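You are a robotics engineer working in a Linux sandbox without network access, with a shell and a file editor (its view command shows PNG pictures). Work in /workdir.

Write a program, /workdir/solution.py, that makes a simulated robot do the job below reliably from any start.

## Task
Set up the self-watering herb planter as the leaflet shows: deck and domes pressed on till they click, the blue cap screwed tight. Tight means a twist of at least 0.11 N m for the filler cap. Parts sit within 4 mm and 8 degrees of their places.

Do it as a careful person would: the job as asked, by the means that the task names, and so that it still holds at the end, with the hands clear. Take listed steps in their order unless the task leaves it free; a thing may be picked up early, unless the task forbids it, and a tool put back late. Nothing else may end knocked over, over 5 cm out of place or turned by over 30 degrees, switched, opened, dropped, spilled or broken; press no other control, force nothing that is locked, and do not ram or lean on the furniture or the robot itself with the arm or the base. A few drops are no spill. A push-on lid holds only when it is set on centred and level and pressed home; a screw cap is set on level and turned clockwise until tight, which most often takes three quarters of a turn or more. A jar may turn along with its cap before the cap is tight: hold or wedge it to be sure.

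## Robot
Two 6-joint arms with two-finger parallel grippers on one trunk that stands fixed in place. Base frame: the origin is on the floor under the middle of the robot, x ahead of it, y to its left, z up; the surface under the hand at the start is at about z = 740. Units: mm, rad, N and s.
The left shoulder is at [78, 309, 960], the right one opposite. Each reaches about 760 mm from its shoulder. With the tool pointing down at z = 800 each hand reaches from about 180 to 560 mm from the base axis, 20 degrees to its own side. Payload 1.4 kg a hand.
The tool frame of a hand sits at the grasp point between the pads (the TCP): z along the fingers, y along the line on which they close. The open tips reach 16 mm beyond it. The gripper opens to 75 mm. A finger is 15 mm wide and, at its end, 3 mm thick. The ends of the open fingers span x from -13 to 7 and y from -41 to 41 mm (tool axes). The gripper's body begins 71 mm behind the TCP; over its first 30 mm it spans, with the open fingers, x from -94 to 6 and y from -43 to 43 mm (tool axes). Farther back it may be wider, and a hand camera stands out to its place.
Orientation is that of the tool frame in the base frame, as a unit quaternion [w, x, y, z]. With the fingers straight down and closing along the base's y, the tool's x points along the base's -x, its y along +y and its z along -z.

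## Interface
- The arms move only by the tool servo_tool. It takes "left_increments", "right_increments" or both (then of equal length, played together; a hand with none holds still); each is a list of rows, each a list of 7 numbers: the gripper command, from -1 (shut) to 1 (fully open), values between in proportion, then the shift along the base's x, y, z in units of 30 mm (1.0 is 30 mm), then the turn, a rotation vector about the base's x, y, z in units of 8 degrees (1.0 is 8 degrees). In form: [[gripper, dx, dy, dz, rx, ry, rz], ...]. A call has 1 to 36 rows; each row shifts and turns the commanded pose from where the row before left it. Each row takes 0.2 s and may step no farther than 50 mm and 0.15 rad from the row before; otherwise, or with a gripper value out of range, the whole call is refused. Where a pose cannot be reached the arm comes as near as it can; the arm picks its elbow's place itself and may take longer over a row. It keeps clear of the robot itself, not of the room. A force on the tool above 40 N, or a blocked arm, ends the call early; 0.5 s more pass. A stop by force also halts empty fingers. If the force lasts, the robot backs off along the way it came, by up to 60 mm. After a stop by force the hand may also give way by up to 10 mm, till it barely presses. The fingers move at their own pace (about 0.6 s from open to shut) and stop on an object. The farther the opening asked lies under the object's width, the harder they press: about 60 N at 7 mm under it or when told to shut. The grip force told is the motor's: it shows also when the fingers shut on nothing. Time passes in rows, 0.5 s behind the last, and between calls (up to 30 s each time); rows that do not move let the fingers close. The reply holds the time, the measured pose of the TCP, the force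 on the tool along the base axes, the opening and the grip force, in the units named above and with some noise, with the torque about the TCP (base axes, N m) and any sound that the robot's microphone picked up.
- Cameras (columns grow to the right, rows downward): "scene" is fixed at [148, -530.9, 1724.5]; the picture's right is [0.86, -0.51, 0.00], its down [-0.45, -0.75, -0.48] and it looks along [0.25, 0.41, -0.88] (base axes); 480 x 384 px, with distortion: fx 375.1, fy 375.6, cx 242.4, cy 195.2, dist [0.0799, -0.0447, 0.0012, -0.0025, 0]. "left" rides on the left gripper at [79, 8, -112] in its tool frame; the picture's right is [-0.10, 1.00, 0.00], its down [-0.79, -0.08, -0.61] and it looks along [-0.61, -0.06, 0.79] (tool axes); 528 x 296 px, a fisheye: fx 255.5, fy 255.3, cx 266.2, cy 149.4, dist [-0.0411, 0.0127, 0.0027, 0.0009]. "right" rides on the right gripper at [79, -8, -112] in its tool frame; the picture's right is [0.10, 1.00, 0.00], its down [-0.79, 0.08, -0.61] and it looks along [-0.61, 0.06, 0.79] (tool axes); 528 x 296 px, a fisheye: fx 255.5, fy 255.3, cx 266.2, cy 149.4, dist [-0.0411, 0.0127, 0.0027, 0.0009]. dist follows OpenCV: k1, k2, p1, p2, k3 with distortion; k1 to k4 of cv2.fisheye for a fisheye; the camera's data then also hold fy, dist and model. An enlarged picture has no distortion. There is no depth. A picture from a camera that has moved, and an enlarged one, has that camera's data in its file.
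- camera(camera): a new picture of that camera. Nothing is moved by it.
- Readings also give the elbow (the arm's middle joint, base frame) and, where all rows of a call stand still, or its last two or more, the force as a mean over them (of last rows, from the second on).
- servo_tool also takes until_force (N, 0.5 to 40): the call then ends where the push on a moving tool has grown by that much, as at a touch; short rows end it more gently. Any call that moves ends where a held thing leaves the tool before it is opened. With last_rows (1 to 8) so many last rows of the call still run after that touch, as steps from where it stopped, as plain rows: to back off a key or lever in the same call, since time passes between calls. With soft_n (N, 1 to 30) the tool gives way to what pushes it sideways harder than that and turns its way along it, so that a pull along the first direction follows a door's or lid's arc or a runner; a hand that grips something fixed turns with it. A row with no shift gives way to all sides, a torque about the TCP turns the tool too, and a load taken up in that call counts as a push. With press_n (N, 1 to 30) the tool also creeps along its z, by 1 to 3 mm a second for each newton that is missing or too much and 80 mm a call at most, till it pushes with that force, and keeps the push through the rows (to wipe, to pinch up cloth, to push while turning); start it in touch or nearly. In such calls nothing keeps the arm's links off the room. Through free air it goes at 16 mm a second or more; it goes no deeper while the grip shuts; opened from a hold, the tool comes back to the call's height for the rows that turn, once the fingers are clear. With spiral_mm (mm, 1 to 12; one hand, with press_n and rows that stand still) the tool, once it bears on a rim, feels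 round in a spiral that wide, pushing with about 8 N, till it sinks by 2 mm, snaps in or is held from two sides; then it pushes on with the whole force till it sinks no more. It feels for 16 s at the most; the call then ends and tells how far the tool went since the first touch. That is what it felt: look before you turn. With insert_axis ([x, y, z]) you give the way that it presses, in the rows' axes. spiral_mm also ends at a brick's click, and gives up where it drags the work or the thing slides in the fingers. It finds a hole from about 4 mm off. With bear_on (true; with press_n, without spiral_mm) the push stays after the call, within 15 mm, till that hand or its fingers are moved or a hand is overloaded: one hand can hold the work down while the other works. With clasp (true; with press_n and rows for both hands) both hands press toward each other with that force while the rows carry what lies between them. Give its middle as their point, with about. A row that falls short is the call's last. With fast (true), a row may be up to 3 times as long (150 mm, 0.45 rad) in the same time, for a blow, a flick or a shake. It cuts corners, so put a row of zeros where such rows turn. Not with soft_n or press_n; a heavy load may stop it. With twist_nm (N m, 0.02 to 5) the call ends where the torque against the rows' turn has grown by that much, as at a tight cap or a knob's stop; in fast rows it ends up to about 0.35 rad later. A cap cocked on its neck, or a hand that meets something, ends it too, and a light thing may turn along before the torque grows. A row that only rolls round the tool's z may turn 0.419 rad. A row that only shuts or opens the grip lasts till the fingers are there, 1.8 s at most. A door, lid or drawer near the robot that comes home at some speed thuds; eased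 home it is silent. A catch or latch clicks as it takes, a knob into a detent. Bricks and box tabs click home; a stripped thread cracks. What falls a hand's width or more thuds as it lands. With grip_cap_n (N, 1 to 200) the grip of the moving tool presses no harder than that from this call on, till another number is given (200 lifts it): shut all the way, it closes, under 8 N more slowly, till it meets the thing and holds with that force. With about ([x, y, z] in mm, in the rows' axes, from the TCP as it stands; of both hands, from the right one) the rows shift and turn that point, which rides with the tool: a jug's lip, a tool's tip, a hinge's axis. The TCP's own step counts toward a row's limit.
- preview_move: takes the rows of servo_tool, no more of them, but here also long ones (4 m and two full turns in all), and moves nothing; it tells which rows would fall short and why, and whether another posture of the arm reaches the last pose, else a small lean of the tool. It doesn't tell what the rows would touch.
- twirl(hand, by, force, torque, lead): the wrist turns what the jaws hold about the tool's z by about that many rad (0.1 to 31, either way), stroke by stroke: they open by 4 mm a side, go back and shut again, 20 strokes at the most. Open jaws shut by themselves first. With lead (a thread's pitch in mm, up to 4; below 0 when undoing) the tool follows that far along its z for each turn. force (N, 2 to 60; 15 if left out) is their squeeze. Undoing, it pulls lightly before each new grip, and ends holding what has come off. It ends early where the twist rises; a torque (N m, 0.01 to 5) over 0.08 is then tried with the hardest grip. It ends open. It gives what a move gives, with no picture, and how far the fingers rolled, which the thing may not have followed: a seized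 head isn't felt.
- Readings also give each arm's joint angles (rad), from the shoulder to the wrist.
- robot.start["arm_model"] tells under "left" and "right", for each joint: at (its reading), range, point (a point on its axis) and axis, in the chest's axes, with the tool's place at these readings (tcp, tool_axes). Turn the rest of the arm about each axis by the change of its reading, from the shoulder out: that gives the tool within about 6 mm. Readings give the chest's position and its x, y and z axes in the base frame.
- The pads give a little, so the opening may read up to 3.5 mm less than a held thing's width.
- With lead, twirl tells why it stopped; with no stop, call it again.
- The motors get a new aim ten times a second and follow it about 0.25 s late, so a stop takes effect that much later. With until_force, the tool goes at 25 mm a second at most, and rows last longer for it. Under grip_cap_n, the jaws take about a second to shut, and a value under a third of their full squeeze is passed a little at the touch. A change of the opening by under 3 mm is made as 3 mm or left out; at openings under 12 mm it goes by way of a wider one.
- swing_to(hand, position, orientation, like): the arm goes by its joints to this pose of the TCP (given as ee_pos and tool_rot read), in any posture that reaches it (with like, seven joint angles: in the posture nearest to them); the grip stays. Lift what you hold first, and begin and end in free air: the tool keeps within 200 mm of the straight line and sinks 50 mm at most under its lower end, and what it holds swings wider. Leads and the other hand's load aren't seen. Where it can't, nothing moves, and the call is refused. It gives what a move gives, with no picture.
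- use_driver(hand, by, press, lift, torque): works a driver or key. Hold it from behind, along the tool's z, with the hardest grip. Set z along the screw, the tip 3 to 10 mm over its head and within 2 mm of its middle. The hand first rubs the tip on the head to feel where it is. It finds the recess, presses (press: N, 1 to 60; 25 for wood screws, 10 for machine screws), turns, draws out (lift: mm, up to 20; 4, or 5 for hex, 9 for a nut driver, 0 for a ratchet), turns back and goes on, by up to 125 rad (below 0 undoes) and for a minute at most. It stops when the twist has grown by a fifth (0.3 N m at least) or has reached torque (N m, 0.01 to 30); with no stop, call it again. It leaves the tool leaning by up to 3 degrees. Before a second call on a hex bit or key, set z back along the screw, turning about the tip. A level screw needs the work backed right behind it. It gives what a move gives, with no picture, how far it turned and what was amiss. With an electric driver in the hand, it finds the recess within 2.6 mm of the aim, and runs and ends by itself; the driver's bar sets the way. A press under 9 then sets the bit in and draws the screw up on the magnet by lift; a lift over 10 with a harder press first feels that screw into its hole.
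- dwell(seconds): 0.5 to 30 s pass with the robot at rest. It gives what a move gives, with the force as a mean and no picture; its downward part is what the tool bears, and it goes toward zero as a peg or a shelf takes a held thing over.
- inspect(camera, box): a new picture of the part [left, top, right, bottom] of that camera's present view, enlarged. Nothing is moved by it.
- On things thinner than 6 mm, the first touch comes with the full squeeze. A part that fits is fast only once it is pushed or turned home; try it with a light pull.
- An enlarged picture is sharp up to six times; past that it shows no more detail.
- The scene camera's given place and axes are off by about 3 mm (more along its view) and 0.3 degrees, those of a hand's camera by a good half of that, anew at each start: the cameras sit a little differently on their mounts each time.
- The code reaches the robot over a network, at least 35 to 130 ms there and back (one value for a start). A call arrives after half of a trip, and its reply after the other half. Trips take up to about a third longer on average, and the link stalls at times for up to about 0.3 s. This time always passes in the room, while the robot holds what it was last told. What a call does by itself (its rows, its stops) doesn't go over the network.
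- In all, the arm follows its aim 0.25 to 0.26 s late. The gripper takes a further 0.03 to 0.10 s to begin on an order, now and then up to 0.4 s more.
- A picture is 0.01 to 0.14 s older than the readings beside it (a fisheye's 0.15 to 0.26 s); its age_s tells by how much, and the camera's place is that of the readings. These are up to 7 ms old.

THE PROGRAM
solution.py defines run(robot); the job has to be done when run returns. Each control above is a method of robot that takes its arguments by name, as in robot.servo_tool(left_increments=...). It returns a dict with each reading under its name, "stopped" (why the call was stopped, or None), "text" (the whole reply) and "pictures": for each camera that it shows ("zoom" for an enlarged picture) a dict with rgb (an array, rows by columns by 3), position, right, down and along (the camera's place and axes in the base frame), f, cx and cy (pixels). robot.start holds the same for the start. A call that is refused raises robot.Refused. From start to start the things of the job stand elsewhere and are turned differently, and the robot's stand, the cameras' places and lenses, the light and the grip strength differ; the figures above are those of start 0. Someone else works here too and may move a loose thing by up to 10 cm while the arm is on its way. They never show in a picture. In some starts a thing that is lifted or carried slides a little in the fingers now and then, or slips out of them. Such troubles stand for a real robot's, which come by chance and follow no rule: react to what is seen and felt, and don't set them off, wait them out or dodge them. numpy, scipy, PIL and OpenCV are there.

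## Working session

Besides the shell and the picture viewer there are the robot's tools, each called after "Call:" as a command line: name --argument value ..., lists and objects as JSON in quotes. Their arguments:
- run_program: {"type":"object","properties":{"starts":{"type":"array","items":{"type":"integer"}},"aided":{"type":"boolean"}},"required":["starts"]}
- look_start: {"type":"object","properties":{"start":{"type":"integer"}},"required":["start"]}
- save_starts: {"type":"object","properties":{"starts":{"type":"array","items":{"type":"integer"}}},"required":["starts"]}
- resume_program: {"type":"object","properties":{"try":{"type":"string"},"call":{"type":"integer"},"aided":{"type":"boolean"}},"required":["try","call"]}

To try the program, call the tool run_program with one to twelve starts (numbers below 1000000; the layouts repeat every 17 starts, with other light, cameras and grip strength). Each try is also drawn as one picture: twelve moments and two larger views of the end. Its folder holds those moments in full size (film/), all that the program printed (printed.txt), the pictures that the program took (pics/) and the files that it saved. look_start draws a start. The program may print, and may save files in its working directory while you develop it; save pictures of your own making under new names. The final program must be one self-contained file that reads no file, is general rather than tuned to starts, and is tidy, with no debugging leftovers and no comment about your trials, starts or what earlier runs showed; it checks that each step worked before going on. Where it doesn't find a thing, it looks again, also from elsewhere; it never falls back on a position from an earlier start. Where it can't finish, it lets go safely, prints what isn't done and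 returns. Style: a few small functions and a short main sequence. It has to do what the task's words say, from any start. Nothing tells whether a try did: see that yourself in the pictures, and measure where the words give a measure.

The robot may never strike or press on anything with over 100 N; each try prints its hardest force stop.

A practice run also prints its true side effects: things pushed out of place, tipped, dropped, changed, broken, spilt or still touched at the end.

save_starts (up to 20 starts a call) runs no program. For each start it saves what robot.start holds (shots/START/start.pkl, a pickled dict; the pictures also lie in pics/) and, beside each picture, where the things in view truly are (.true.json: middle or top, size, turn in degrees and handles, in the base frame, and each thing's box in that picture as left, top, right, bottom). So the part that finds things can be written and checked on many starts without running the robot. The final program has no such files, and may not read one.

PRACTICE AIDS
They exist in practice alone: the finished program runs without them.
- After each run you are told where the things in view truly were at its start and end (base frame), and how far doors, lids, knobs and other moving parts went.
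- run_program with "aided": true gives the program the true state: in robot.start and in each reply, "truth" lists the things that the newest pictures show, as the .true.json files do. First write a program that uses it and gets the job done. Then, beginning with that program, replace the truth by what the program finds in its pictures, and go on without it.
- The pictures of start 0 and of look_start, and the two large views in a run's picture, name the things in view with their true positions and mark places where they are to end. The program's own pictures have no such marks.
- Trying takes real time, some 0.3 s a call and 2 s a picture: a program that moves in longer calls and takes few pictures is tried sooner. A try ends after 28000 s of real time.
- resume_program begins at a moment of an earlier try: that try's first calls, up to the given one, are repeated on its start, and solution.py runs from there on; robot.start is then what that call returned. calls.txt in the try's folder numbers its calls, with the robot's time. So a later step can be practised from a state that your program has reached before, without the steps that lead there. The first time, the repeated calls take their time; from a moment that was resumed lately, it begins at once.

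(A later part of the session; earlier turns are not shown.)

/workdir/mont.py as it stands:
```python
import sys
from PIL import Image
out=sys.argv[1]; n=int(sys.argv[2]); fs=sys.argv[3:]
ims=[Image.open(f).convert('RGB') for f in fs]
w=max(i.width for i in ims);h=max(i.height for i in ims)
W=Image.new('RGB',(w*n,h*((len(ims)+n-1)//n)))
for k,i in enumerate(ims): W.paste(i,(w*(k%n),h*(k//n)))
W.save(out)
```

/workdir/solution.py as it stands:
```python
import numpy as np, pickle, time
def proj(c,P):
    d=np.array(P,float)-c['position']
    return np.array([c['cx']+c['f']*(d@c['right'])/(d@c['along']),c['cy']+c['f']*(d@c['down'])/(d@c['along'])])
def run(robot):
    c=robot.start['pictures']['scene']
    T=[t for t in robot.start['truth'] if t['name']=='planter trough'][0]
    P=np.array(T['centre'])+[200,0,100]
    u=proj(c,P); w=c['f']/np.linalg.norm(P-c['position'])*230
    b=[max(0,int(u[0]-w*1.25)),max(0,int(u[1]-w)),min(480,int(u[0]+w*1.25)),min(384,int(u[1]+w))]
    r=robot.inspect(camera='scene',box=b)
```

View /workdir/m.png

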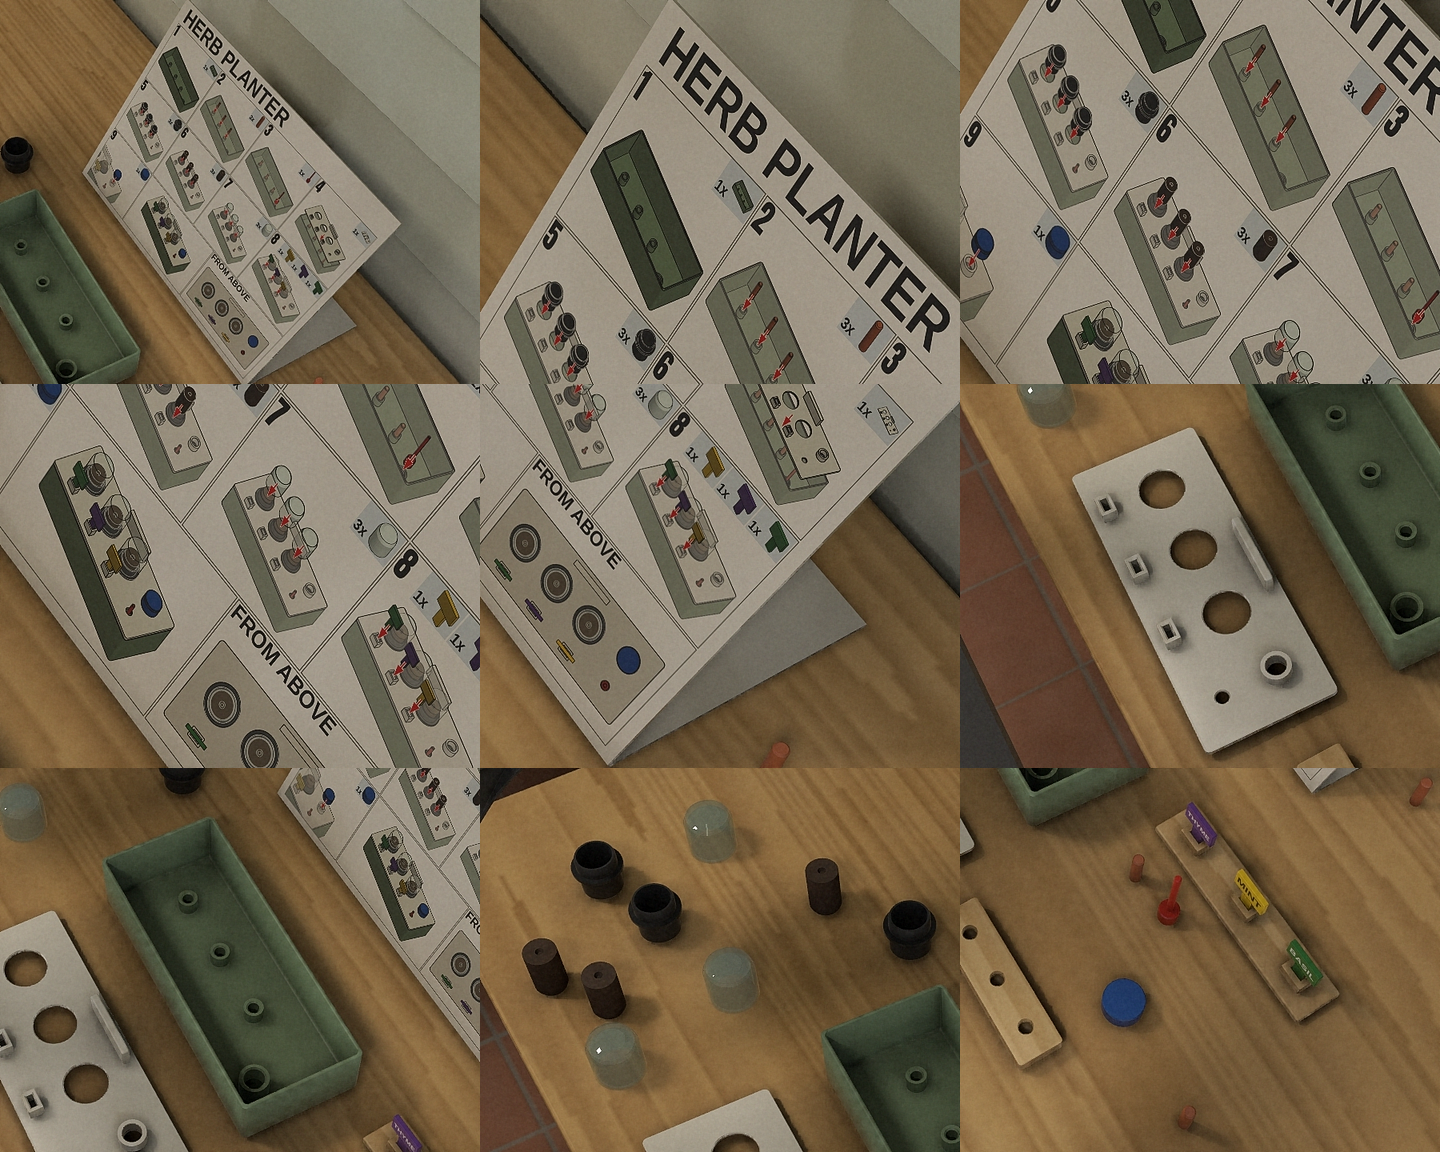

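```bash
cd /workdir; python3 mont.py m.png 4 $(for s in 0 2 3 4 5 7 10 11 13 16 17 18; do ls runs/004_start$s/pics/*zoom*.png; done)
```

```text
(no output)
```

View /workdir/m.png

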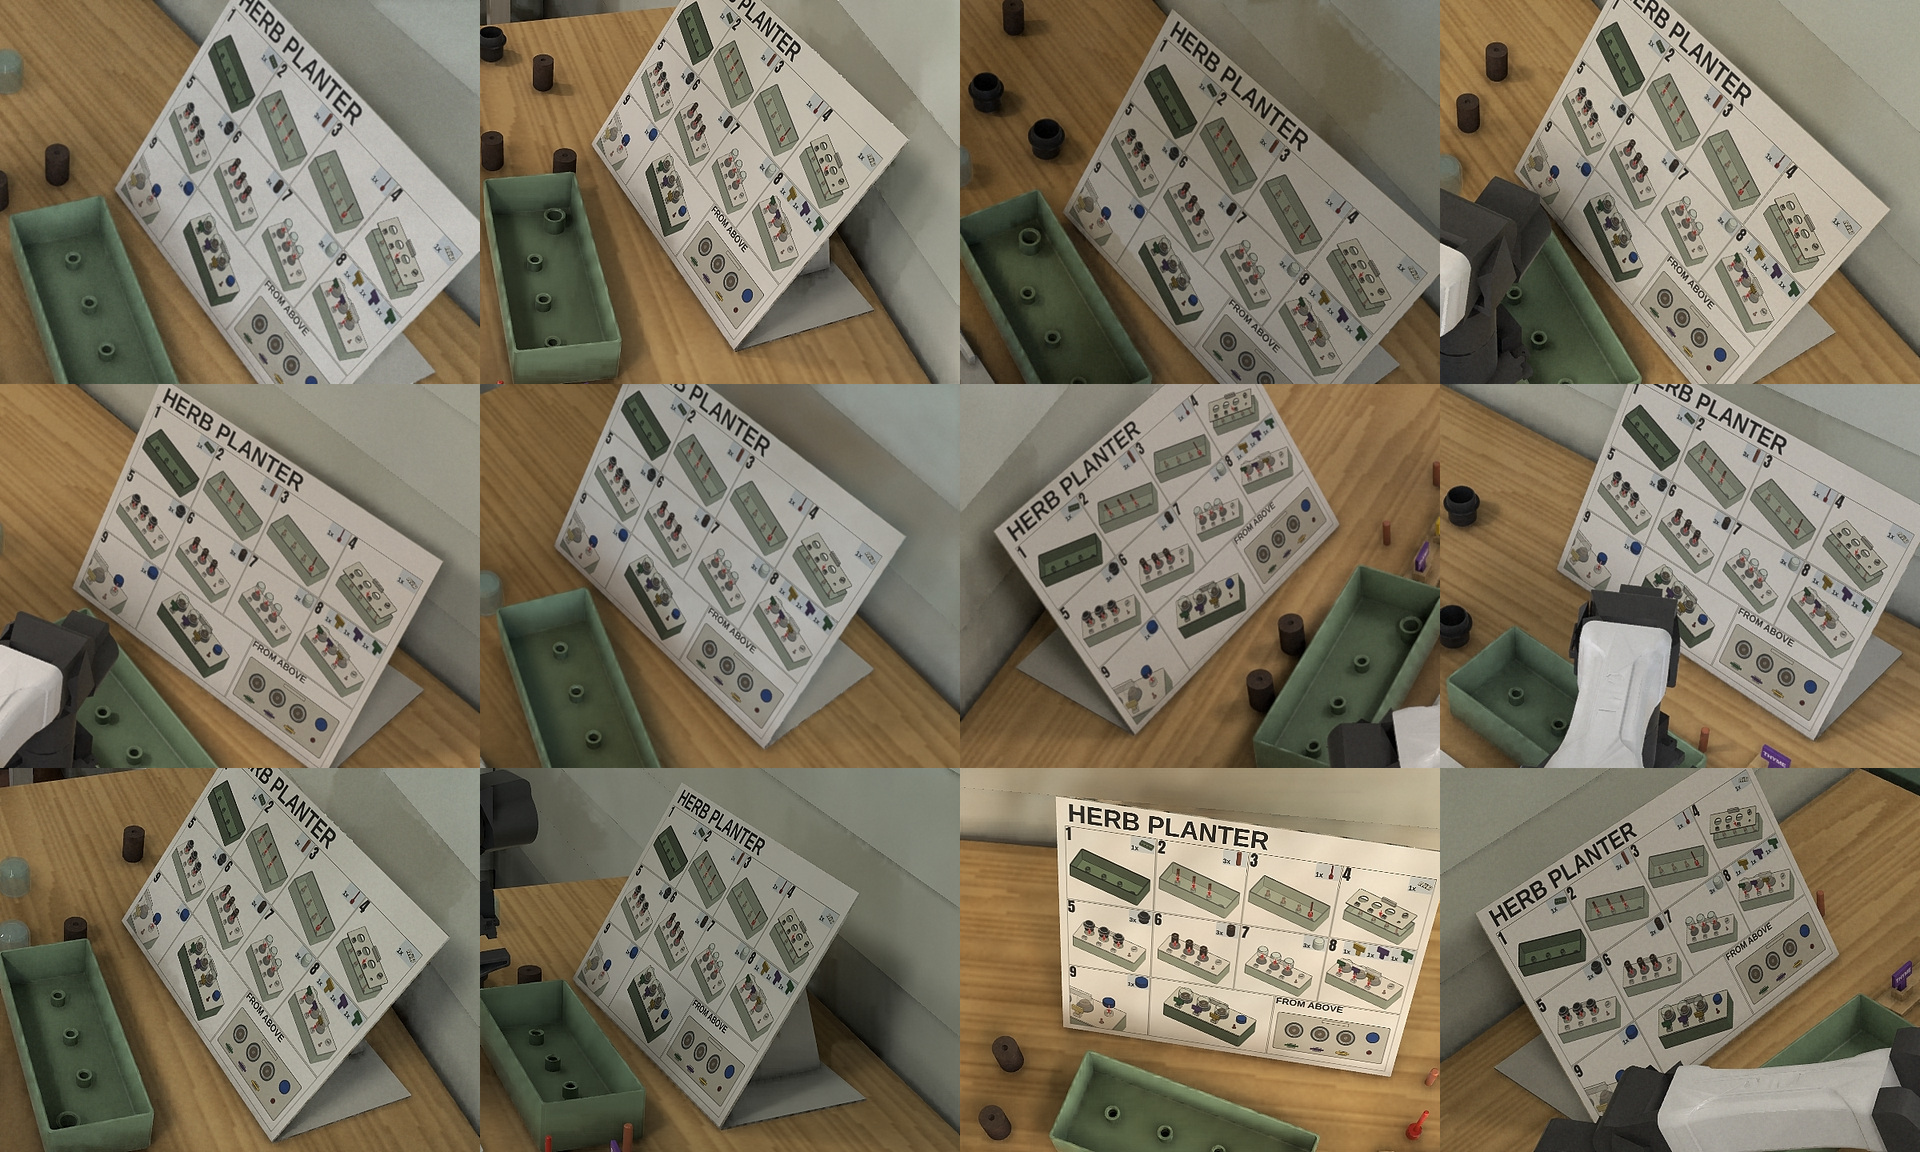

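```bash
cd /workdir; mkdir -p dev; cat > dev/x0.py <<'E'
import numpy as np, pickle, time
from scipy.spatial.transform import Rotation as Rot
np.set_printoptions(precision=2,suppress=True,linewidth=200)
LOG=[]
def pose(r,h):
    w,x,y,z=r[h+'_tool_rot']
    return np.array(r[h+'_ee_pos']),Rot.from_quat([x,y,z,w]).as_matrix()
def ori(az,tilt):
    return Rot.from_euler('ZY',[az,-tilt],degrees=True).as_matrix()@np.diag([-1.,1,-1])
class X:
    def __init__(s,robot): s.robot=robot; s.r=robot.start
    def call(s,name,**k):
        t=time.time(); r=getattr(s.robot,name)(**k); LOG.append((name,k,r))
        if 'left_ee_pos' in r: s.r=r
        s.dt=time.time()-t
        return r
    def rows(s,h,rows,**k): return s.call('servo_tool',**{h+'_increments':[list(map(float,x)) for x in rows]},**k)
    def go(s,h,p,R,g=1,step=30,**k):
        p0,R0=pose(s.r,h); d=np.array(p)-p0; w=Rot.from_matrix(R@R0.T).as_rotvec()
        n=int(max(1,np.ceil(np.linalg.norm(d)/step),np.ceil(np.linalg.norm(w)/.12)))
        r=s.rows(h,[[g,*(d/n/30),*(np.degrees(w)/n/8)]]*n,**k)
        p1,R1=pose(r,h)
        print('go',h,np.array(p),'err',p1-p,np.degrees(Rot.from_matrix(R1@R.T).as_rotvec()),'F',r[h+'_ft_force'],r['stopped'],'%.1fs'%s.dt)
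        return r
    def save(s): pickle.dump(LOG,open('log.pkl','wb'))
E
cat dev/x0.py - > solution.py <<'E'
def run(robot):
    x=X(robot); h='right'
    r=x.go(h,[400,-300,900],ori(0,20)); print(r['text']); print(r.keys(), list(r['pictures']))
    p0=pose(x.r,h)[0]
    for d in [[0,0,0]]*2+[[1,0,0]]*6+[[-1,0,0]]*8+[[0,1,0]]*6+[[0,-1,0]]*8+[[0,0,1]]*6+[[0,0,-1]]*10:
        r=x.rows(h,[[1,*(np.array(d)/30),0,0,0]])
        print(d,pose(r,h)[0]-p0,r[h+'_ft_force'],r[h+'_joint angles'],r['time'],'%.1f'%x.dt)
    r=x.call('dwell',seconds=2); print(r['text'])
    r=x.call('preview_move',right_increments=[[1,12,0,-4,0,0,0]]); print(r['text'],r.keys())
    r=x.call('camera',camera='right'); print(r['text'],r.keys(),x.dt)
    r=x.call('inspect',camera='right',box=[200,80,330,200]); print(r['text'],r.keys(),x.dt,{k:v if k!='rgb' else v.shape for k,v in r['pictures']['zoom'].items()})
    x.save()
E
```

```text
(no output)
```

Call:
run_program --starts '[1]'

```text
start 1: the program ran to its end; ended at 42 s after 51 calls; force stops 0; side effects: none; picture: runs/005_start1/film.png
truly, at the start (base frame, mm): planter trough middle [530.0, 33.0, 772.0], turned -93.0 degrees; clay wick middle [516.0, -196.0, 760.0], turned -121.0 degrees; plant cup middle [619.0, 278.0, 761.0], turned 77.0 degrees; peat pellet middle [341.0, 355.0, 763.0], turned -180.0 degrees; basil marker middle [580.0, -336.0, 770.0], turned -89.0 degrees; clay wick middle [439.0, -386.0, 760.0], turned 3.0 degrees; plant cup middle [421.0, 418.0, 761.0], turned 26.0 degrees; peat pellet middle [573.0, 365.0, 763.0], turned -106.0 degrees; thyme marker middle [577.0, -196.0, 770.0], turned -89.0 degrees; clay wick middle [766.0, -260.0, 760.0], turned 152.0 degrees; plant cup middle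 [395.0, 496.0, 761.0], turned -178.0 degrees; peat pellet middle [305.0, 407.0, 763.0], turned 85.0 degrees; mint marker middle [579.0, -266.0, 770.0], turned -89.0 degrees; level float middle [521.0, -238.0, 781.0], turned -77.0 degrees; planter deck middle [358.0, 45.0, 757.0], turned -93.0 degrees; seed dome middle [448.0, 312.0, 762.0], turned 58.0 degrees
truly, at the end (base frame, mm): planter trough middle [530.0, 33.0, 772.0], turned -93.0 degrees; clay wick middle [516.0, -196.0, 760.0], turned -121.0 degrees; plant cup middle [619.0, 278.0, 761.0], turned 77.0 degrees; peat pellet middle [341.0, 355.0, 763.0], turned -180.0 degrees; basil marker middle [580.0, -336.0, 770.0], turned -89.0 degrees; clay wick middle [439.0, -386.0, 760.0], turned 3.0 degrees; plant cup middle [421.0, 418.0, 761.0], turned 26.0 degrees; peat pellet middle [573.0, 365.0, 763.0], turned -106.0 degrees; thyme marker middle [577.0, -196.0, 770.0], turned -89.0 degrees; clay wick middle [766.0, -260.0, 760.0], turned 152.0 degrees; plant cup middle [395.0, 496.0, 761.0], turned -178.0 degrees; peat pellet middle [305.0, 407.0, 763.0], turned 85.0 degrees; mint marker middle [579.0, -266.0, 770.0], turned -89.0 degrees; level float middle [521.0, -238.0, 781.0], turned -77.0 degrees; planter deck middle [358.0, 45.0, 757.0], turned -93.0 degrees; seed dome middle [448.0, 312.0, 762.0], turned 58.0 degrees
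, 0.005] 30.9 1.4
[0, 0, -1] [ 0.9  1.5 -8.8] [2.1, 0.9, -1.0] [0.0, 0.155, 0.0, 1.979, 0.668, 1.564, 0.005] 31.7 1.3
[0, 0, -1] [ 0.9  1.4 -8.8] [1.7, 0.5, -2.1] [0.0, 0.155, 0.0, 1.979, 0.668, 1.564, 0.005] 32.5 1.3
[0, 0, -1] [ 1.   1.  -8.7] [2.3, 1.4, -0.9] [0.0, 0.155, 0.0, 1.979, 0.668, 1.564, 0.005] 33.3 1.3
[0, 0, -1] [ 0.9  1.  -8.7] [2.3, 1.2, 0.0] [0.0, 0.155, 0.0, 1.979, 0.668, 1.564, 0.005] 34.1 2.1
[0, 0, -1] [ 0.9  0.9 -8.7] [3.0, 1.5, 2.2] [0.0, 0.155, 0.0, 1.979, 0.668, 1.564, 0.005] 34.9 1.1
[0, 0, -1] [ 0.9  0.9 -8.8] [3.1, 1.0, 0.6] [0.0, 0.155, 0.0, 1.979, 0.668, 1.564, 0.005] 35.7 1.2
[0, 0, -1] [ 1.1  0.8 -8.8] [3.7, 1.1, 1.4] [0.0, 0.155, 0.0, 1.979, 0.667, 1.564, 0.005] 36.5 1.3
[0, 0, -1] [ 1.4  0.9 -9.3] [3.2, 1.0, 1.3] [0.0, 0.155, 0.0, 1.983, 0.663, 1.564, 0.005] 37.3 1.3
[0, 0, -1] [ 1.8  1.  -9.8] [3.5, 0.4, 2.8] [0.0, 0.155, 0.0, 1.984, 0.658, 1.564, 0.005] 38.1 1.3
[0, 0, -1] [  1.9   1.  -10.1] [4.1, 0.9, 1.3] [0.0, 0.155, 0.0, 1.986, 0.654, 1.564, 0.005] 38.9 1.3
time: 41.5
left_ee_pos: [280.8, 430.7, 968.5]
left_tool_rot: [-0.01, -0.007, 1.0, 0.003]
left_ft_force: [0.9, 0.4, -0.4]
left_mean force: [-0.02, 0.08, -0.14]
left_moment: [0.02, 0.0, 0.0]
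left_opening: 74.9
left_gripper_force: 0.1
left_joint angles: [-0.452, 0.105, 0.0, 1.765, 1.288, 1.585, -0.438]
left_elbow: [103.1, 321.0, 1223.0]
right_ee_pos: [399.1, -299.2, 897.6]
right_tool_rot: [0.172, 0.002, 0.985, 0.003]
right_ft_force: [3.7, -0.1, 1.7]
right_mean force: [3.61, 0.81, 1.35]
right_moment: [0.02, 0.09, -0.01]
right_opening: 74.9
right_gripper_force: 0.0
right_joint angles: [-0.002, 0.155, 0.0, 1.986, 0.654, 1.566, 0.005]
right_elbow: [121.1, -300.0, 1221.1]
chest position: [0.1, 0.1, 960.0]
chest axes: [[1.0, 0.0, 0.0], [0.0, 1.0, 0.0], [0.0, 0.0, 1.0]]
right hand would fall short: row 1 (row 1: the arm can't take that pose from this posture; short by 137.0 mm and 0.0 rad; no clear posture reaches the last pose from here) dict_keys(['stopped', 'text', 'right hand would fall short', 'pictures'])
taken dict_keys(['stopped', 'text', 'taken', 'pictures']) 2.3021836280822754
3.85 times; it has an f, cx and cy of its own dict_keys(['stopped', 'text', '3.85 times; it has an f, cx and cy of its own', 'pictures']) 1.7137069702148438 {'position': array([ 286.3, -307.4,  975.8]), 'right': array([-0.09,  1.  , -0.03]), 'down': array([0.53, 0.07, 0.84]), 'along': array([ 0.84,  0.06, -0.54]), 'f': 983.0, 'cx': 268.9, 'cy': 303.5, 'age_s': 0.207, 'rgb': (528, 528, 3)}
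```

```bash
cd /workdir; ls runs | tail -1; ls runs/005*/ runs/005*/pics | head -30; cat runs/005*/printed.txt | cut -c1-260
```

```text
005_start1
runs/005_start1/:
calls.txt
film
film.png
log.pkl
pics
printed.txt
solution.py

runs/005_start1/pics:
000_left.json
000_left.png
000_right.json
000_right.png
000_scene.json
000_scene.png
057_right.json
057_right.png
058_zoom.json
058_zoom.png
go right [ 400 -300  900] err [-2.6  0.2  8. ] [ 0.53 -0.04  1.61] F [0.7, -1.0, 3.3] None 4.7s
time: 2.4
left_ee_pos: [280.7, 430.7, 968.5]
left_tool_rot: [-0.01, -0.008, 1.0, 0.002]
left_ft_force: [-0.7, -0.6, 0.5]
left_moment: [0.02, 0.03, 0.01]
left_opening: 74.9
left_gripper_force: 0.1
left_joint angles: [-0.454, 0.105, 0.0, 1.765, 1.288, 1.585, -0.438]
left_elbow: [103.1, 321.0, 1223.0]
right_ee_pos: [397.4, -299.8, 908.0]
right_tool_rot: [0.174, -0.013, 0.985, 0.007]
right_ft_force: [0.7, -1.0, 3.3]
right_moment: [-0.03, 0.05, 0.1]
right_opening: 74.9
right_gripper_force: 0.2
right_joint angles: [-0.005, 0.131, 0.0, 1.972, 0.688, 1.552, -0.028]
right_elbow: [115.0, -300.1, 1222.1]
right joints allow a turn about the tool's z of: [2.094, -2.094]
chest position: [0.1, 0.1, 960.0]
chest axes: [[1.0, 0.0, 0.0], [0.0, 1.0, 0.0], [0.0, 0.0, 1.0]]
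dict_keys(['stopped', 'text', 'time', 'left_ee_pos', 'left_tool_rot', 'left_ft_force', 'left_moment', 'left_opening', 'left_gripper_force', 'left_joint angles', 'left_elbow', 'right_ee_pos', 'right_tool_rot', 'right_ft_force', 'right_moment', 'right_opening', 
[0, 0, 0] [ 3.7 -0.2  0.6] [-0.7, -1.0, 2.7] [-0.005, 0.133, 0.0, 1.972, 0.672, 1.559, -0.012] 3.2 1.5
[0, 0, 0] [ 3.6 -0.2  0.5] [0.4, -0.9, 2.8] [-0.003, 0.133, 0.0, 1.972, 0.672, 1.559, -0.012] 4.0 1.3
[1, 0, 0] [ 3.2 -0.2 -1.1] [-1.6, -0.7, 1.9] [-0.003, 0.138, 0.0, 1.972, 0.672, 1.559, -0.012] 4.8 1.6
[1, 0, 0] [ 2.7 -0.2 -3.1] [-1.9, 0.0, -0.1] [-0.003, 0.143, 0.0, 1.972, 0.672, 1.559, -0.012] 5.6 1.4
[1, 0, 0] [ 2.7 -0.2 -3.5] [-2.1, -0.8, 0.3] [-0.003, 0.145, 0.0, 1.972, 0.672, 1.559, -0.012] 6.4 1.9
[1, 0, 0] [ 2.7 -0.2 -5.6] [-2.7, -0.9, 0.6] [-0.003, 0.152, 0.0, 1.972, 0.672, 1.559, -0.012] 7.2 1.3
[1, 0, 0] [ 2.7 -0.2 -5.6] [-3.5, -0.3, 0.7] [-0.003, 0.152, 0.0, 1.972, 0.672, 1.559, -0.012] 8.0 1.6
[1, 0, 0] [ 2.5 -0.1 -7.9] [-3.7, 0.2, -1.4] [-0.003, 0.159, 0.0, 1.97, 0.672, 1.559, -0.012] 8.8 1.6
[-1, 0, 0] [ 2.6  0.  -7.9] [-3.1, -1.0, -0.2] [-0.003, 0.159, 0.0, 1.97, 0.672, 1.559, -0.01] 9.5 1.7
[-1, 0, 0] [ 2.6  0.  -7.8] [-1.5, -1.4, -1.2] [-0.003, 0.159, 0.0, 1.97, 0.672, 1.559, -0.01] 10.3 1.6
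[-1, 0, 0] [ 2.6 -0.1 -7.8] [0.3, 0.0, 1.0] [-0.003, 0.159, 0.0, 1.972, 0.672, 1.559, -0.01] 11.1 1.6
[-1, 0, 0] [ 2.5 -0.2 -7.8] [1.0, -0.6, -0.1] [-0.005, 0.159, 0.0, 1.972, 0.672, 1.559, -0.01] 11.9 2.4
[-1, 0, 0] [ 2.5 -0.2 -7.8] [1.0, -0.8, 0.5] [-0.005, 0.159, 0.0, 1.972, 0.672, 1.559, -0.01] 12.7 1.6
[-1, 0, 0] [ 2.5  0.  -7.8] [2.7, -0.3, 0.5] [-0.003, 0.159, 0.0, 1.972, 0.672, 1.559, -0.01] 13.5 1.7
[-1, 0, 0] [ 2.4  0.1 -7.9] [3.8, -0.6, 1.1] [-0.003, 0.159, 0.0, 1.972, 0.672, 1.559, -0.01] 14.3 1.4
[-1, 0, 0] [ 2.3 -0.1 -7.9] [4.1, -0.9, 2.0] [-0.003, 0.157, 0.0, 1.972, 0.672, 1.559, -0.01] 15.1 1.5
[0, 1, 0] [ 2.1  0.2 -8.1] [3.7, -0.6, 0.5] [-0.003, 0.157, 0.0, 1.974, 0.67, 1.559, -0.01] 15.9 1.7
[0, 1, 0] [ 1.4  0.4 -8.4] [5.0, -1.2, 1.9] [-0.003, 0.157, 0.0, 1.976, 0.67, 1.559, -0.009] 16.7 1.4
[0, 1, 0] [ 1.6  1.7 -8.6] [4.1, -1.9, 1.4] [0.002, 0.157, 0.0, 1.976, 0.668, 1.56, -0.003] 17.5 2.2
[0, 1, 0] [ 1.6  1.8 -8.7] [3.0, -0.8, 0.7] [0.002, 0.157, 0.0, 1.976, 0.668, 1.562, -0.002] 18.3 1.7
[0, 1, 0] [ 1.4  2.8 -8.6] [3.6, -1.0, 0.9] [0.005, 0.157, 0.0, 1.977, 0.668, 1.562, 0.0] 19.1 1.7
[0, 1, 0] [ 1.6  4.8 -8.7] [3.7, -0.4, 0.3] [0.012, 0.157, 0.0, 1.977, 0.668, 1.564, 0.005] 19.9 1.1
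[0, -1, 0] [ 1.6  4.8 -8.8] [4.1, -0.8, 0.6] [0.012, 0.157, 0.0, 1.977, 0.668, 1.566, 0.007] 20.6 1.4
[0, -1, 0] [ 1.5  4.6 -8.8] [3.2, -0.5, 0.5] [0.01, 0.157, 0.0, 1.977, 0.668, 1.566, 0.007] 21.4 1.7
[0, -1, 0] [ 1.2  4.2 -8.9] [4.8, -0.4, 1.2] [0.009, 0.157, 0.0, 1.977, 0.668, 1.566, 0.005] 22.2 1.5
[0, -1, 0] [ 1.2  3.8 -8.9] [3.5, -0.3, 1.8] [0.007, 0.157, 0.0, 1.977, 0.668, 1.566, 0.005] 23.0 1.9
[0, -1, 0] [ 1.2  3.  -8.7] [2.9, 0.2, 1.1] [0.005, 0.157, 0.0, 1.977, 0.668, 1.566, 0.005] 23.8 1.5
[0, -1, 0] [ 1.1  2.9 -8.8] [4.6, 1.2, 1.8] [0.005, 0.157, 0.0, 1.977, 0.668, 1.564, 0.005] 24.6 1.3
[0, -1, 0] [ 1.1  2.9 -8.8] [3.4, 0.4, 0.8] [0.005, 0.157, 0.0, 1.979, 0.668, 1.564, 0.005] 25.4 1.5
[0, -1, 0] [ 1.   1.9 -9. ] [3.5, 0.7, 0.6] [0.002, 0.157, 0.0, 1.979, 0.668, 1.564, 0.005] 26.2 1.2
[0, 0, 1] [ 1.   1.8 -9. ] [3.4, 0.7, 0.5] [0.002, 0.157, 0.0, 1.979, 0.668, 1.564, 0.005] 27.0 1.6
[0, 0, 1] [ 0.9  1.8 -9. ] [2.4, 0.8, -0.1] [0.002, 0.157, 0.0, 1.979, 0.668, 1.564, 0.005] 27.8 1.4
[0, 0, 1] [ 0.9  1.7 -9. ] [3.1, 1.9, -0.5] [0.002, 0.157, 0.0, 1.979, 0.668, 1.564, 0.005] 28.6 2.2
[0, 0, 1] [ 0.9  1.6 -8.9] [1.4, 0.5, -1.0] [0.002, 0.155, 0.0, 1.979, 0.668, 1.564, 0.005] 29.4 1.3
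[0, 0, 1] [ 0.9  1.6 -8.9] [2.2, 1.1, -0.5] [0.002, 0.155, 0.0, 1.979, 0.668, 1.564, 0.005] 30.2 1.3
[0, 0, 1] [ 0.9  1.5 -8.8] [1.4, 0.9, -1.8] [0.0, 0.155, 0.0, 1.979, 0.668, 1.564, 0.005] 30.9 1.4
[0, 0, -1] [ 0.9  1.5 -8.8] [2.1, 0.9, -1.0] [0.0, 0.155, 0.0, 1.979, 0.668, 1.564, 0.005] 31.7 1.3
[0, 0, -1] [ 0.9  1.4 -8.8] [1.7, 0.5, -2.1] [0.0, 0.155, 0.0, 1.979, 0.668, 1.564, 0.005] 32.5 1.3
[0, 0, -1] [ 1.   1.  -8.7] [2.3, 1.4, -0.9] [0.0, 0.155, 0.0, 1.979, 0.668, 1.564, 0.005] 33.3 1.3
[0, 0, -1] [ 0.9  1.  -8.7] [2.3, 1.2, 0.0] [0.0, 0.155, 0.0, 1.979, 0.668, 1.564, 0.005] 34.1 2.1
[0, 0, -1] [ 0.9  0.9 -8.7] [3.0, 1.5, 2.2] [0.0, 0.155, 0.0, 1.979, 0.668, 1.564, 0.005] 34.9 1.1
[0, 0, -1] [ 0.9  0.9 -8.8] [3.1, 1.0, 0.6] [0.0, 0.155, 0.0, 1.979, 0.668, 1.564, 0.005] 35.7 1.2
[0, 0, -1] [ 1.1  0.8 -8.8] [3.7, 1.1, 1.4] [0.0, 0.155, 0.0, 1.979, 0.667, 1.564, 0.005] 36.5 1.3
[0, 0, -1] [ 1.4  0.9 -9.3] [3.2, 1.0, 1.3] [0.0, 0.155, 0.0, 1.983, 0.663, 1.564, 0.005] 37.3 1.3
[0, 0, -1] [ 1.8  1.  -9.8] [3.5, 0.4, 2.8] [0.0, 0.155, 0.0, 1.984, 0.658, 1.564, 0.005] 38.1 1.3
[0, 0, -1] [  1.9   1.  -10.1] [4.1, 0.9, 1.3] [0.0, 0.155, 0.0, 1.986, 0.654, 1.564, 0.005] 38.9 1.3
time: 41.5
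left_ee_pos: [280.8, 430.7, 968.5]
left_tool_rot: [-0.01, -0.007, 1.0, 0.003]
left_ft_force: [0.9, 0.4, -0.4]
left_mean force: [-0.02, 0.08, -0.14]
left_moment: [0.02, 0.0, 0.0]
left_opening: 74.9
left_gripper_force: 0.1
left_joint angles: [-0.452, 0.105, 0.0, 1.765, 1.288, 1.585, -0.438]
left_elbow: [103.1, 321.0, 1223.0]
right_ee_pos: [399.1, -299.2, 897.6]
right_tool_rot: [0.172, 0.002, 0.985, 0.003]
right_ft_force: [3.7, -0.1, 1.7]
right_mean force: [3.61, 0.81, 1.35]
right_moment: [0.02, 0.09, -0.01]
right_opening: 74.9
right_gripper_force: 0.0
right_joint angles: [-0.002, 0.155, 0.0, 1.986, 0.654, 1.566, 0.005]
right_elbow: [121.1, -300.0, 1221.1]
chest position: [0.1, 0.1, 960.0]
chest axes: [[1.0, 0.0, 0.0], [0.0, 1.0, 0.0], [0.0, 0.0, 1.0]]
right hand would fall short: row 1 (row 1: the arm can't take that pose from this posture; short by 137.0 mm and 0.0 rad; no clear posture reaches the last pose from here) dict_keys(['stopped', 'text', 'right hand would fall short', 'pictures'])
taken dict_keys(['stopped', 'text', 'taken', 'pictures']) 2.3021836280822754
3.85 times; it has an f, cx and cy of its own dict_keys(['stopped', 'text', '3.85 times; it has an f, cx and cy of its own', 'pictures']) 1.7137069702148438 {'position': array([ 286.3, -307.4,  975.8]), 'right': array([-0.09,  1.  , -0.03]), 'down': array([0.5
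```

```bash
cd /workdir; cat > dev/kin0.py <<'E'
IDX=[0,1,3,4,5,6]
def rotv(v): return Rot.from_rotvec(v).as_matrix()
def logm(R): return Rot.from_matrix(R).as_rotvec()
class Kin:
    def __init__(s,start,h):
        m=start['arm_model'][h]
        s.q0=np.array(m['at'])[IDX]; s.rng=np.array(m['range'])[IDX]
        c=np.array([0,0,960.])
        s.pt=np.array(m['point'])[IDX]+c; a=np.array(m['axis'])[IDX]; s.ax=a/np.linalg.norm(a,axis=1)[:,None]
        s.p0=np.array(m['tcp'])+c; s.R0=Rot.from_matrix(np.array(m['tool_axes']).T).as_matrix()
    def fk(s,q,jac=False):
        R=np.eye(3);t=np.zeros(3);A=[];P=[]
        for i in range(6):
            A.append(R@s.ax[i]);P.append(R@s.pt[i]+t)
            Ri=rotv(s.ax[i]*(q[i]-s.q0[i])); t=t+R@(s.pt[i]-Ri@s.pt[i]); R=R@Ri
        p=R@s.p0+t;R=R@s.R0
        if not jac: return p,R
        A=np.array(A);P=np.array(P)
        return p,R,np.vstack([np.cross(A,p-P).T,A.T]),P
    def ik(s,p,R,q,n=60):
        q=np.array(q,float);W=np.array([1,1,1,200,200,200.])
        for _ in range(n):
            p1,R1,J,_=s.fk(q,True); e=np.r_[p-p1,logm(R@R1.T)]*W
            if np.linalg.norm(e)<.01: break
            J=J*W[:,None]; d=np.linalg.solve(J.T@J+np.eye(6)*4,J.T@e); q=np.clip(q+d*min(1,.3/np.abs(d).max()),s.rng[:,0],s.rng[:,1])
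        return q,np.linalg.norm(e)
E
cat dev/x0.py dev/kin0.py - > /tmp/t.py <<'E'
st=pickle.load(open('shots/1/start.pkl','rb')); L=pickle.load(open('runs/005_start1/log.pkl','rb'))
K=Kin(st,'right')
for n,k,r in L[:48:8]:
    q=np.array(r['right_joint angles'])[IDX]; p,R=K.fk(q); p1,R1=pose(r,'right'); print(p-p1,np.degrees(logm(R@R1.T)), (K.ik(p1,R1,q)[0]-q)*1000)
for h in ['left','right']:
    K=Kin(st,h); p,R,J,P=K.fk(np.array([0,0,np.pi/2,np.pi/2,np.pi/2,0]),True); print(P,p,R,J[3:].T)
K=Kin(st,'right')
for z in [770,830]:
  for t in [0,10,20,30,40,50,60]:
    q=K.q0
    for r in range(300,800,5):
        q,e=K.ik(np.array([60+r,-300,z]),ori(0,t),q)
        if e>.1: break
        ql=q
    print(z,t,r-5,ql)
E
python3 /tmp/t.py; python3 mont.py m.png 2 runs/005*/pics/05*.png
```

```text
[-0.12  0.03  0.4 ] [-0.07 -0.07 -0.02] [-0.75  1.89 -0.7  -0.01 -1.51 -0.53]
[0.3  0.33 0.57] [-0.06 -0.07  0.04] [-1.55  0.57  1.53 -0.94 -1.29 -0.42]
[-0.03  0.42  0.65] [-0.04 -0.07  0.05] [-1.65  1.83  0.4  -1.09 -0.99 -0.54]
[ 0.1  -0.29  0.32] [-0.12 -0.11 -0.15] [-0.3   1.66 -0.93  1.24 -2.89 -2.04]
[ 0.08  0.04 -0.04] [-0.01 -0.    0.01] [-0.23 -0.35  0.25  0.1  -0.2   0.03]
[0.21 0.17 0.3 ] [-0.03 -0.12  0.01] [-0.79  1.28 -0.57  1.31 -0.71 -0.42]
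[[  60.    300.    919.1 ]
 [  79.99  299.94  960.  ]
 [  79.99  299.96 1224.05]
 [ 325.02  299.98 1284.01]
 [ 364.52  299.98 1210.  ]
 [ 325.02  299.97 1174.7 ]] [ 280.97  300.01 1043.71] [[-1. -0. -0.]
 [-0.  1. -0.]
 [ 0. -0. -1.]] [[ 0.  0. -1.]
 [-0.  1.  0.]
 [-0.  1.  0.]
 [-0.  1.  0.]
 [ 1. -0. -0.]
 [ 0.  0.  1.]]
[[  60.   -300.    919.1 ]
 [  79.99 -300.02  960.  ]
 [  79.98 -300.02 1224.05]
 [ 324.98 -299.96 1283.96]
 [ 364.51 -299.97 1210.04]
 [ 324.99 -300.03 1174.65]] [ 281.07 -299.99 1043.72] [[-1. -0. -0.]
 [-0.  1. -0.]
 [ 0. -0. -1.]] [[ 0.  0.  1.]
 [-0.  1.  0.]
 [-0.  1. -0.]
 [-0.  1.  0.]
 [-1. -0.  0.]
 [-0. -0. -1.]]
770 0 490 [-0.    1.47  0.24  1.43  1.57 -0.  ]
770 10 530 [-0.    1.38  0.41  1.17  1.57 -0.  ]
770 20 570 [-0.    1.34  0.51  0.94  1.57 -0.  ]
770 30 615 [-0.    1.41  0.41  0.8   1.57 -0.  ]
770 40 655 [-0.    1.45  0.4   0.6   1.57 -0.  ]
770 50 690 [-0.    1.49  0.42  0.36  1.57 -0.  ]
770 60 295 [-0.    1.49  0.42  0.36  1.57 -0.  ]
830 0 480 [-0.    1.31  0.32  1.5   1.57 -0.  ]
830 10 520 [-0.    1.26  0.41  1.29  1.57 -0.  ]
830 20 565 [-0.    1.33  0.29  1.17  1.57 -0.  ]
830 30 605 [-0.    1.26  0.47  0.88  1.57 -0.  ]
830 40 650 [-0.    1.37  0.32  0.75  1.57 -0.  ]
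830 50 685 [-0.    1.34  0.48  0.45  1.57 -0.  ]
830 60 720 [-0.    1.44  0.4   0.26  1.57 -0.  ]
```

View /workdir/m.png

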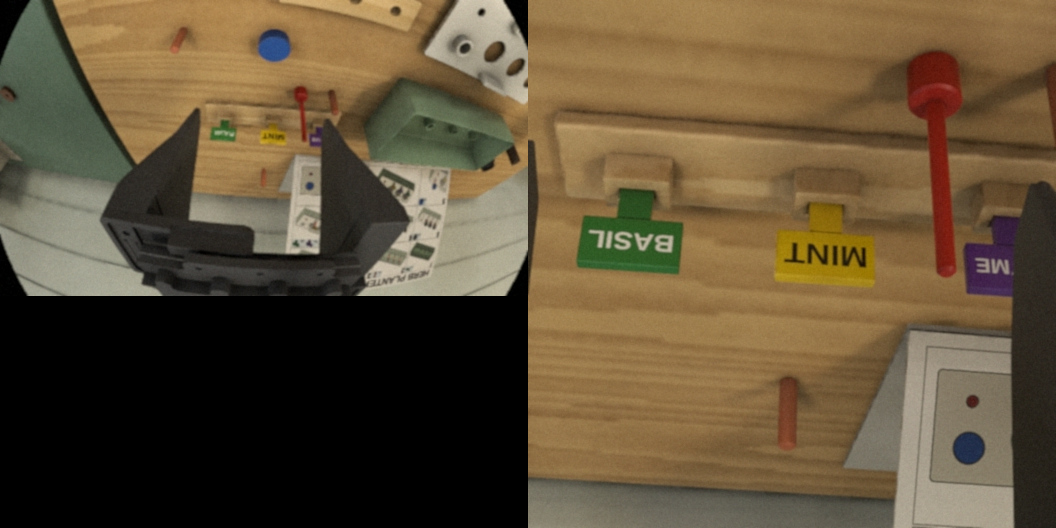

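```bash
cd /workdir; cat > dev/x1.py <<'E'
def project(c,P):
    d=np.atleast_2d(np.array(P,float))-c['position']; x,y,z=d@c['right'],d@c['down'],d@c['along']
    m=c.get('model'); k=c.get('dist'); 
    if m=='fisheye':
        r=np.hypot(x,y)+1e-9; t=np.arctan2(r,z); s=t*(1+k[0]*t**2+k[1]*t**4+k[2]*t**6+k[3]*t**8)/r; x,y=x*s,y*s
    else:
        x,y=x/z,y/z
        if m=='radial':
            r=x*x+y*y; s=1+k[0]*r+k[1]*r*r+k[4]*r**3
            x,y=x*s+2*k[2]*x*y+k[3]*(r+2*x*x),y*s+k[2]*(r+2*y*y)+2*k[3]*x*y
    return np.stack([c['cx']+c['f']*x,c['cy']+c.get('fy',c['f'])*y],-1)
def zoom(x,cam,P,rad,c=None):
    c=c or x.robot.start['pictures'][cam]
    u=project(c,P)[0]; w=c['f']*rad/np.linalg.norm(np.array(P)-c['position']); H,W=c['rgb'].shape[:2]
    b=[int(max(0,u[0]-w)),int(max(0,u[1]-w)),int(min(W,u[0]+w)),int(min(H,u[1]+w))]
    try: return x.call('inspect',camera=cam,box=b)['pictures']['zoom']
    except Exception as e: print(e)
def snap(x,h): return x.call('camera',camera=h)['pictures'][h]
E
cat dev/x0.py dev/kin0.py dev/x1.py - > solution.py <<'E'
def run(robot):
    x=X(robot)
    for P,r in [([530,33,772],170),([358,45,757],170),([530,110,760],70),([520,-60,760],70),([358,120,750],70),([358,30,750],70),([358,-60,750],70),([421,418,761],60),([448,312,762],60),([341,355,763],60),([521,-238,781],60),([579,-266,770],60)]:
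        zoom(x,'scene',P,r)
    def look(h,p,az,t,T):
        x.go(h,p,ori(az,t)); x.call('dwell',seconds=.5); c=snap(x,h)
        for P,r in T: zoom(x,h,P,r,c)
    h='right'
    look(h,[400,-380,850],0,20,[([439,-386,760],50)])
    look(h,[400,-290,800],0,30,[([410,-290,750],50)])
    look(h,[490,-238,850],0,25,[([521,-238,780],60)])
    look(h,[560,-300,830],0,35,[([580,-300,770],70)])
    look(h,[520,-300,900],0,20,[])
    look(h,[400,-100,860],0,0,[([360,-60,750],70)])
    look(h,[370,-60,800],30,10,[([380,-60,750],60)])
    look(h,[370,0,850],60,10,[([358,45,750],150)])
    look(h,[520,-60,900],25,20,[([530,33,770],170)])
    look(h,[520,-60,840],25,20,[([510,-70,750],60),([530,0,750],60)])
    look(h,[530,0,850],35,30,[([530,33,770],150)])
    look(h,[480,-80,900],0,10,[([530,33,770],170)])
    look(h,[500,-50,900],60,15,[([530,33,770],170)])
    x.go(h,[300,-350,950],ori(0,0))
    h='left'
    look(h,[380,496,830],0,20,[([395,496,761],50)])
    look(h,[430,496,830],0,0,[([395,496,761],50)])
    look(h,[430,312,830],0,30,[([448,312,762],50)])
    look(h,[320,400,830],0,10,[([305,407,763],50)])
    look(h,[340,100,850],-30,10,[([358,45,750],150)])
    look(h,[330,70,790],-10,20,[([330,70,750],50),([400,45,760],70)])
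    look(h,[520,130,900],-20,20,[([530,33,770],170)])
    look(h,[530,100,840],-25,20,[([530,100,750],60)])
    look(h,[530,30,850],-30,30,[([530,33,770],150)])
    x.save()
E
```

```text
(no output)
```

Call:
run_program --starts '[1]'

```text
start 1: the program ran to its end; ended at 69 s after 102 calls; force stops 0; side effects: none; picture: runs/006_start1/film.png
truly, at the start (base frame, mm): planter trough middle [530.0, 33.0, 772.0], turned -93.0 degrees; clay wick middle [516.0, -196.0, 760.0], turned -121.0 degrees; plant cup middle [619.0, 278.0, 761.0], turned 77.0 degrees; peat pellet middle [341.0, 355.0, 763.0], turned -180.0 degrees; basil marker middle [580.0, -336.0, 770.0], turned -89.0 degrees; clay wick middle [439.0, -386.0, 760.0], turned 3.0 degrees; plant cup middle [421.0, 418.0, 761.0], turned 26.0 degrees; peat pellet middle [573.0, 365.0, 763.0], turned -106.0 degrees; thyme marker middle [577.0, -196.0, 770.0], turned -89.0 degrees; clay wick middle [766.0, -260.0, 760.0], turned 152.0 degrees; plant cup middle [395.0, 496.0, 761.0], turned -178.0 degrees; peat pellet middle [305.0, 407.0, 763.0], turned 85.0 degrees; mint marker middle [579.0, -266.0, 770.0], turned -89.0 degrees; level float middle [521.0, -238.0, 781.0], turned -77.0 degrees; planter deck middle [358.0, 45.0, 757.0], turned -93.0 degrees; seed dome middle [448.0, 312.0, 762.0], turned 58.0 degrees
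truly, at the end (base frame, mm): planter trough middle [530.0, 33.0, 772.0], turned -93.0 degrees; clay wick middle [516.0, -196.0, 760.0], turned -121.0 degrees; plant cup middle [619.0, 278.0, 761.0], turned 77.0 degrees; peat pellet middle [341.0, 355.0, 763.0], turned -180.0 degrees; basil marker middle [580.0, -336.0, 770.0], turned -89.0 degrees; clay wick middle [439.0, -386.0, 760.0], turned 3.0 degrees; plant cup middle [421.0, 418.0, 761.0], turned 26.0 degrees; peat pellet middle [573.0, 365.0, 763.0], turned -106.0 degrees; thyme marker middle [577.0, -196.0, 770.0], turned -89.0 degrees; clay wick middle [766.0, -260.0, 760.0], turned 152.0 degrees; plant cup middle [395.0, 496.0, 761.0], turned -178.0 degrees; peat pellet middle [305.0, 407.0, 763.0], turned 85.0 degrees; mint marker middle [579.0, -266.0, 770.0], turned -89.0 degrees; level float middle [521.0, -238.0, 781.0], turned -75.0 degrees; planter deck middle [358.0, 45.0, 757.0], turned -93.0 degrees; seed dome middle [448.0, 312.0, 762.0], turned 58.0 degrees
go right [ 400 -380  850] err [-2.9 -3.   7.7] [-0.76  0.66  1.03] F [0.8, -1.2, 2.9] None 3.4s
go right [ 400 -290  800] err [-0.2  3.8 -3.7] [1.1  0.34 0.77] F [0.3, -0.9, 2.0] None 2.3s
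go right [ 490 -238  850] err [5.8 2.1 3. ] [ 0.62 -3.02  0.37] F [-4.9, -1.4, 0.8] None 1.7s
go right [ 560 -300  830] err [-8.5  0.2 -2.4] [-0.25  2.37 -2.24] F [-7.7, 0.9, 1.2] None 2.7s
go right [ 520 -300  900] err [ 17.1   2.4 -12.2] [-0.02 -2.6   0.11] F [-1.0, 1.4, -3.0] None 2.0s
go right [ 400 -100  860] err [ 2.8 -7.  14.9] [ 0.57 -2.63  2.29] F [-7.2, -3.4, -1.0] None 3.1s
go right [370 -60 800] err [0.2 3.3 6.5] [ 0.24  1.58 -2.87] F [0.7, 0.4, 2.4] None 2.0s
go right [370   0 850] err [ 1.  -3.3 -3.9] [-0.27 -1.75 -1.45] F [-5.9, -4.9, -0.4] None 2.4s
go right [520 -60 900] err [-1.7  4.7  4. ] [ 0.94 -0.94  3.57] F [-8.6, -5.3, -2.0] None 2.5s
go right [520 -60 840] err [-1.6  3.4  5.6] [-0.09  1.21  0.61] F [0.1, 0.7, 2.1] None 1.6s
go right [530   0 850] err [ -3.   -7.1 -14.4] [-1.41  1.88 -2.87] F [3.8, 4.3, 0.1] None 1.8s
go right [480 -80 900] err [ -5.5   3.5 -19.2] [0.21 1.17 2.89] F [-0.3, 0.0, -2.4] None 3.1s
go right [500 -50 900] err [ 9.6 -6.1 26.6] [ 2.33 -1.95 -4.28] F [-11.6, -6.3, -3.0] None 3.3s
go right [ 300 -350  950] err [  4.5   5.6 -10.3] [2.06 0.11 1.37] F [5.0, -0.2, 0.4] None 5.7s
go left [380 496 830] err [-2.7 -0.8  6.6] [0.42 1.36 0.89] F [1.2, -0.5, 2.3] None 4.2s
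go left [430 496 830] err [10.3  1.5 -5.3] [-0.34 -4.36 -1.38] F [-5.1, -2.9, -1.1] None 1.4s
go left [430 312 830] err [ -9.9  -2.2 -13.1] [-0.45  4.46 -1.43] F [4.0, 0.5, -0.8] None 3.6s
go left [320 400 830] err [10.1  3.2  1. ] [ 1.26 -2.17  2.64] F [5.3, 0.9, -1.2] None 3.0s
go left [340 100 850] err [-2.3 -2.4  5.3] [-1.72 -0.51 -1.59] F [-4.9, 2.4, -0.2] None 4.7s
go left [330  70 790] err [-2.8 -0.4  4.6] [ 0.49  1.79 -1.83] F [1.3, 0.4, 2.6] None 2.4s
go left [520 130 900] err [ 3.6 -0.9  2.6] [ 0.12 -3.5   2.6 ] F [-6.6, 3.7, -1.0] None 2.8s
go left [530 100 840] err [-5.6  9.4 -1.1] [1.04 2.24 0.7 ] F [-8.4, 4.2, -0.1] None 2.5s
go left [530  30 850] err [ -1.6  -1.9 -17.4] [ 1.32  1.57 -2.  ] F [8.2, -4.7, -0.1] None 2.3s
```

```bash
cd /workdir; ls runs/006*/pics | grep png | tr '\n' ' '; python3 mont.py m.png 4 $(ls runs/006*/pics/*zoom.png | head -12 | tail -10)
```

```text
000_left.png 000_right.png 000_scene.png 001_zoom.png 002_zoom.png 003_zoom.png 004_zoom.png 005_zoom.png 006_zoom.png 007_zoom.png 008_zoom.png 009_zoom.png 010_zoom.png 011_zoom.png 012_zoom.png 015_right.png 016_zoom.png 020_right.png 021_zoom.png 024_right.png 025_zoom.png 029_right.png 030_zoom.png 033_right.png 037_right.png 038_zoom.png 041_right.png 042_zoom.png 046_right.png 047_zoom.png 050_right.png 051_zoom.png 055_right.png 056_zoom.png 057_zoom.png 060_right.png 061_zoom.png 065_right.png 066_zoom.png 069_right.png 070_zoom.png 075_left.png 076_zoom.png 080_left.png 081_zoom.png 084_left.png 085_zoom.png 089_left.png 090_zoom.png 094_left.png 095_zoom.png 098_left.png 099_zoom.png 100_zoom.png 104_left.png 105_zoom.png 108_left.png 109_zoom.png 113_left.png 114_zoom.png 
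```

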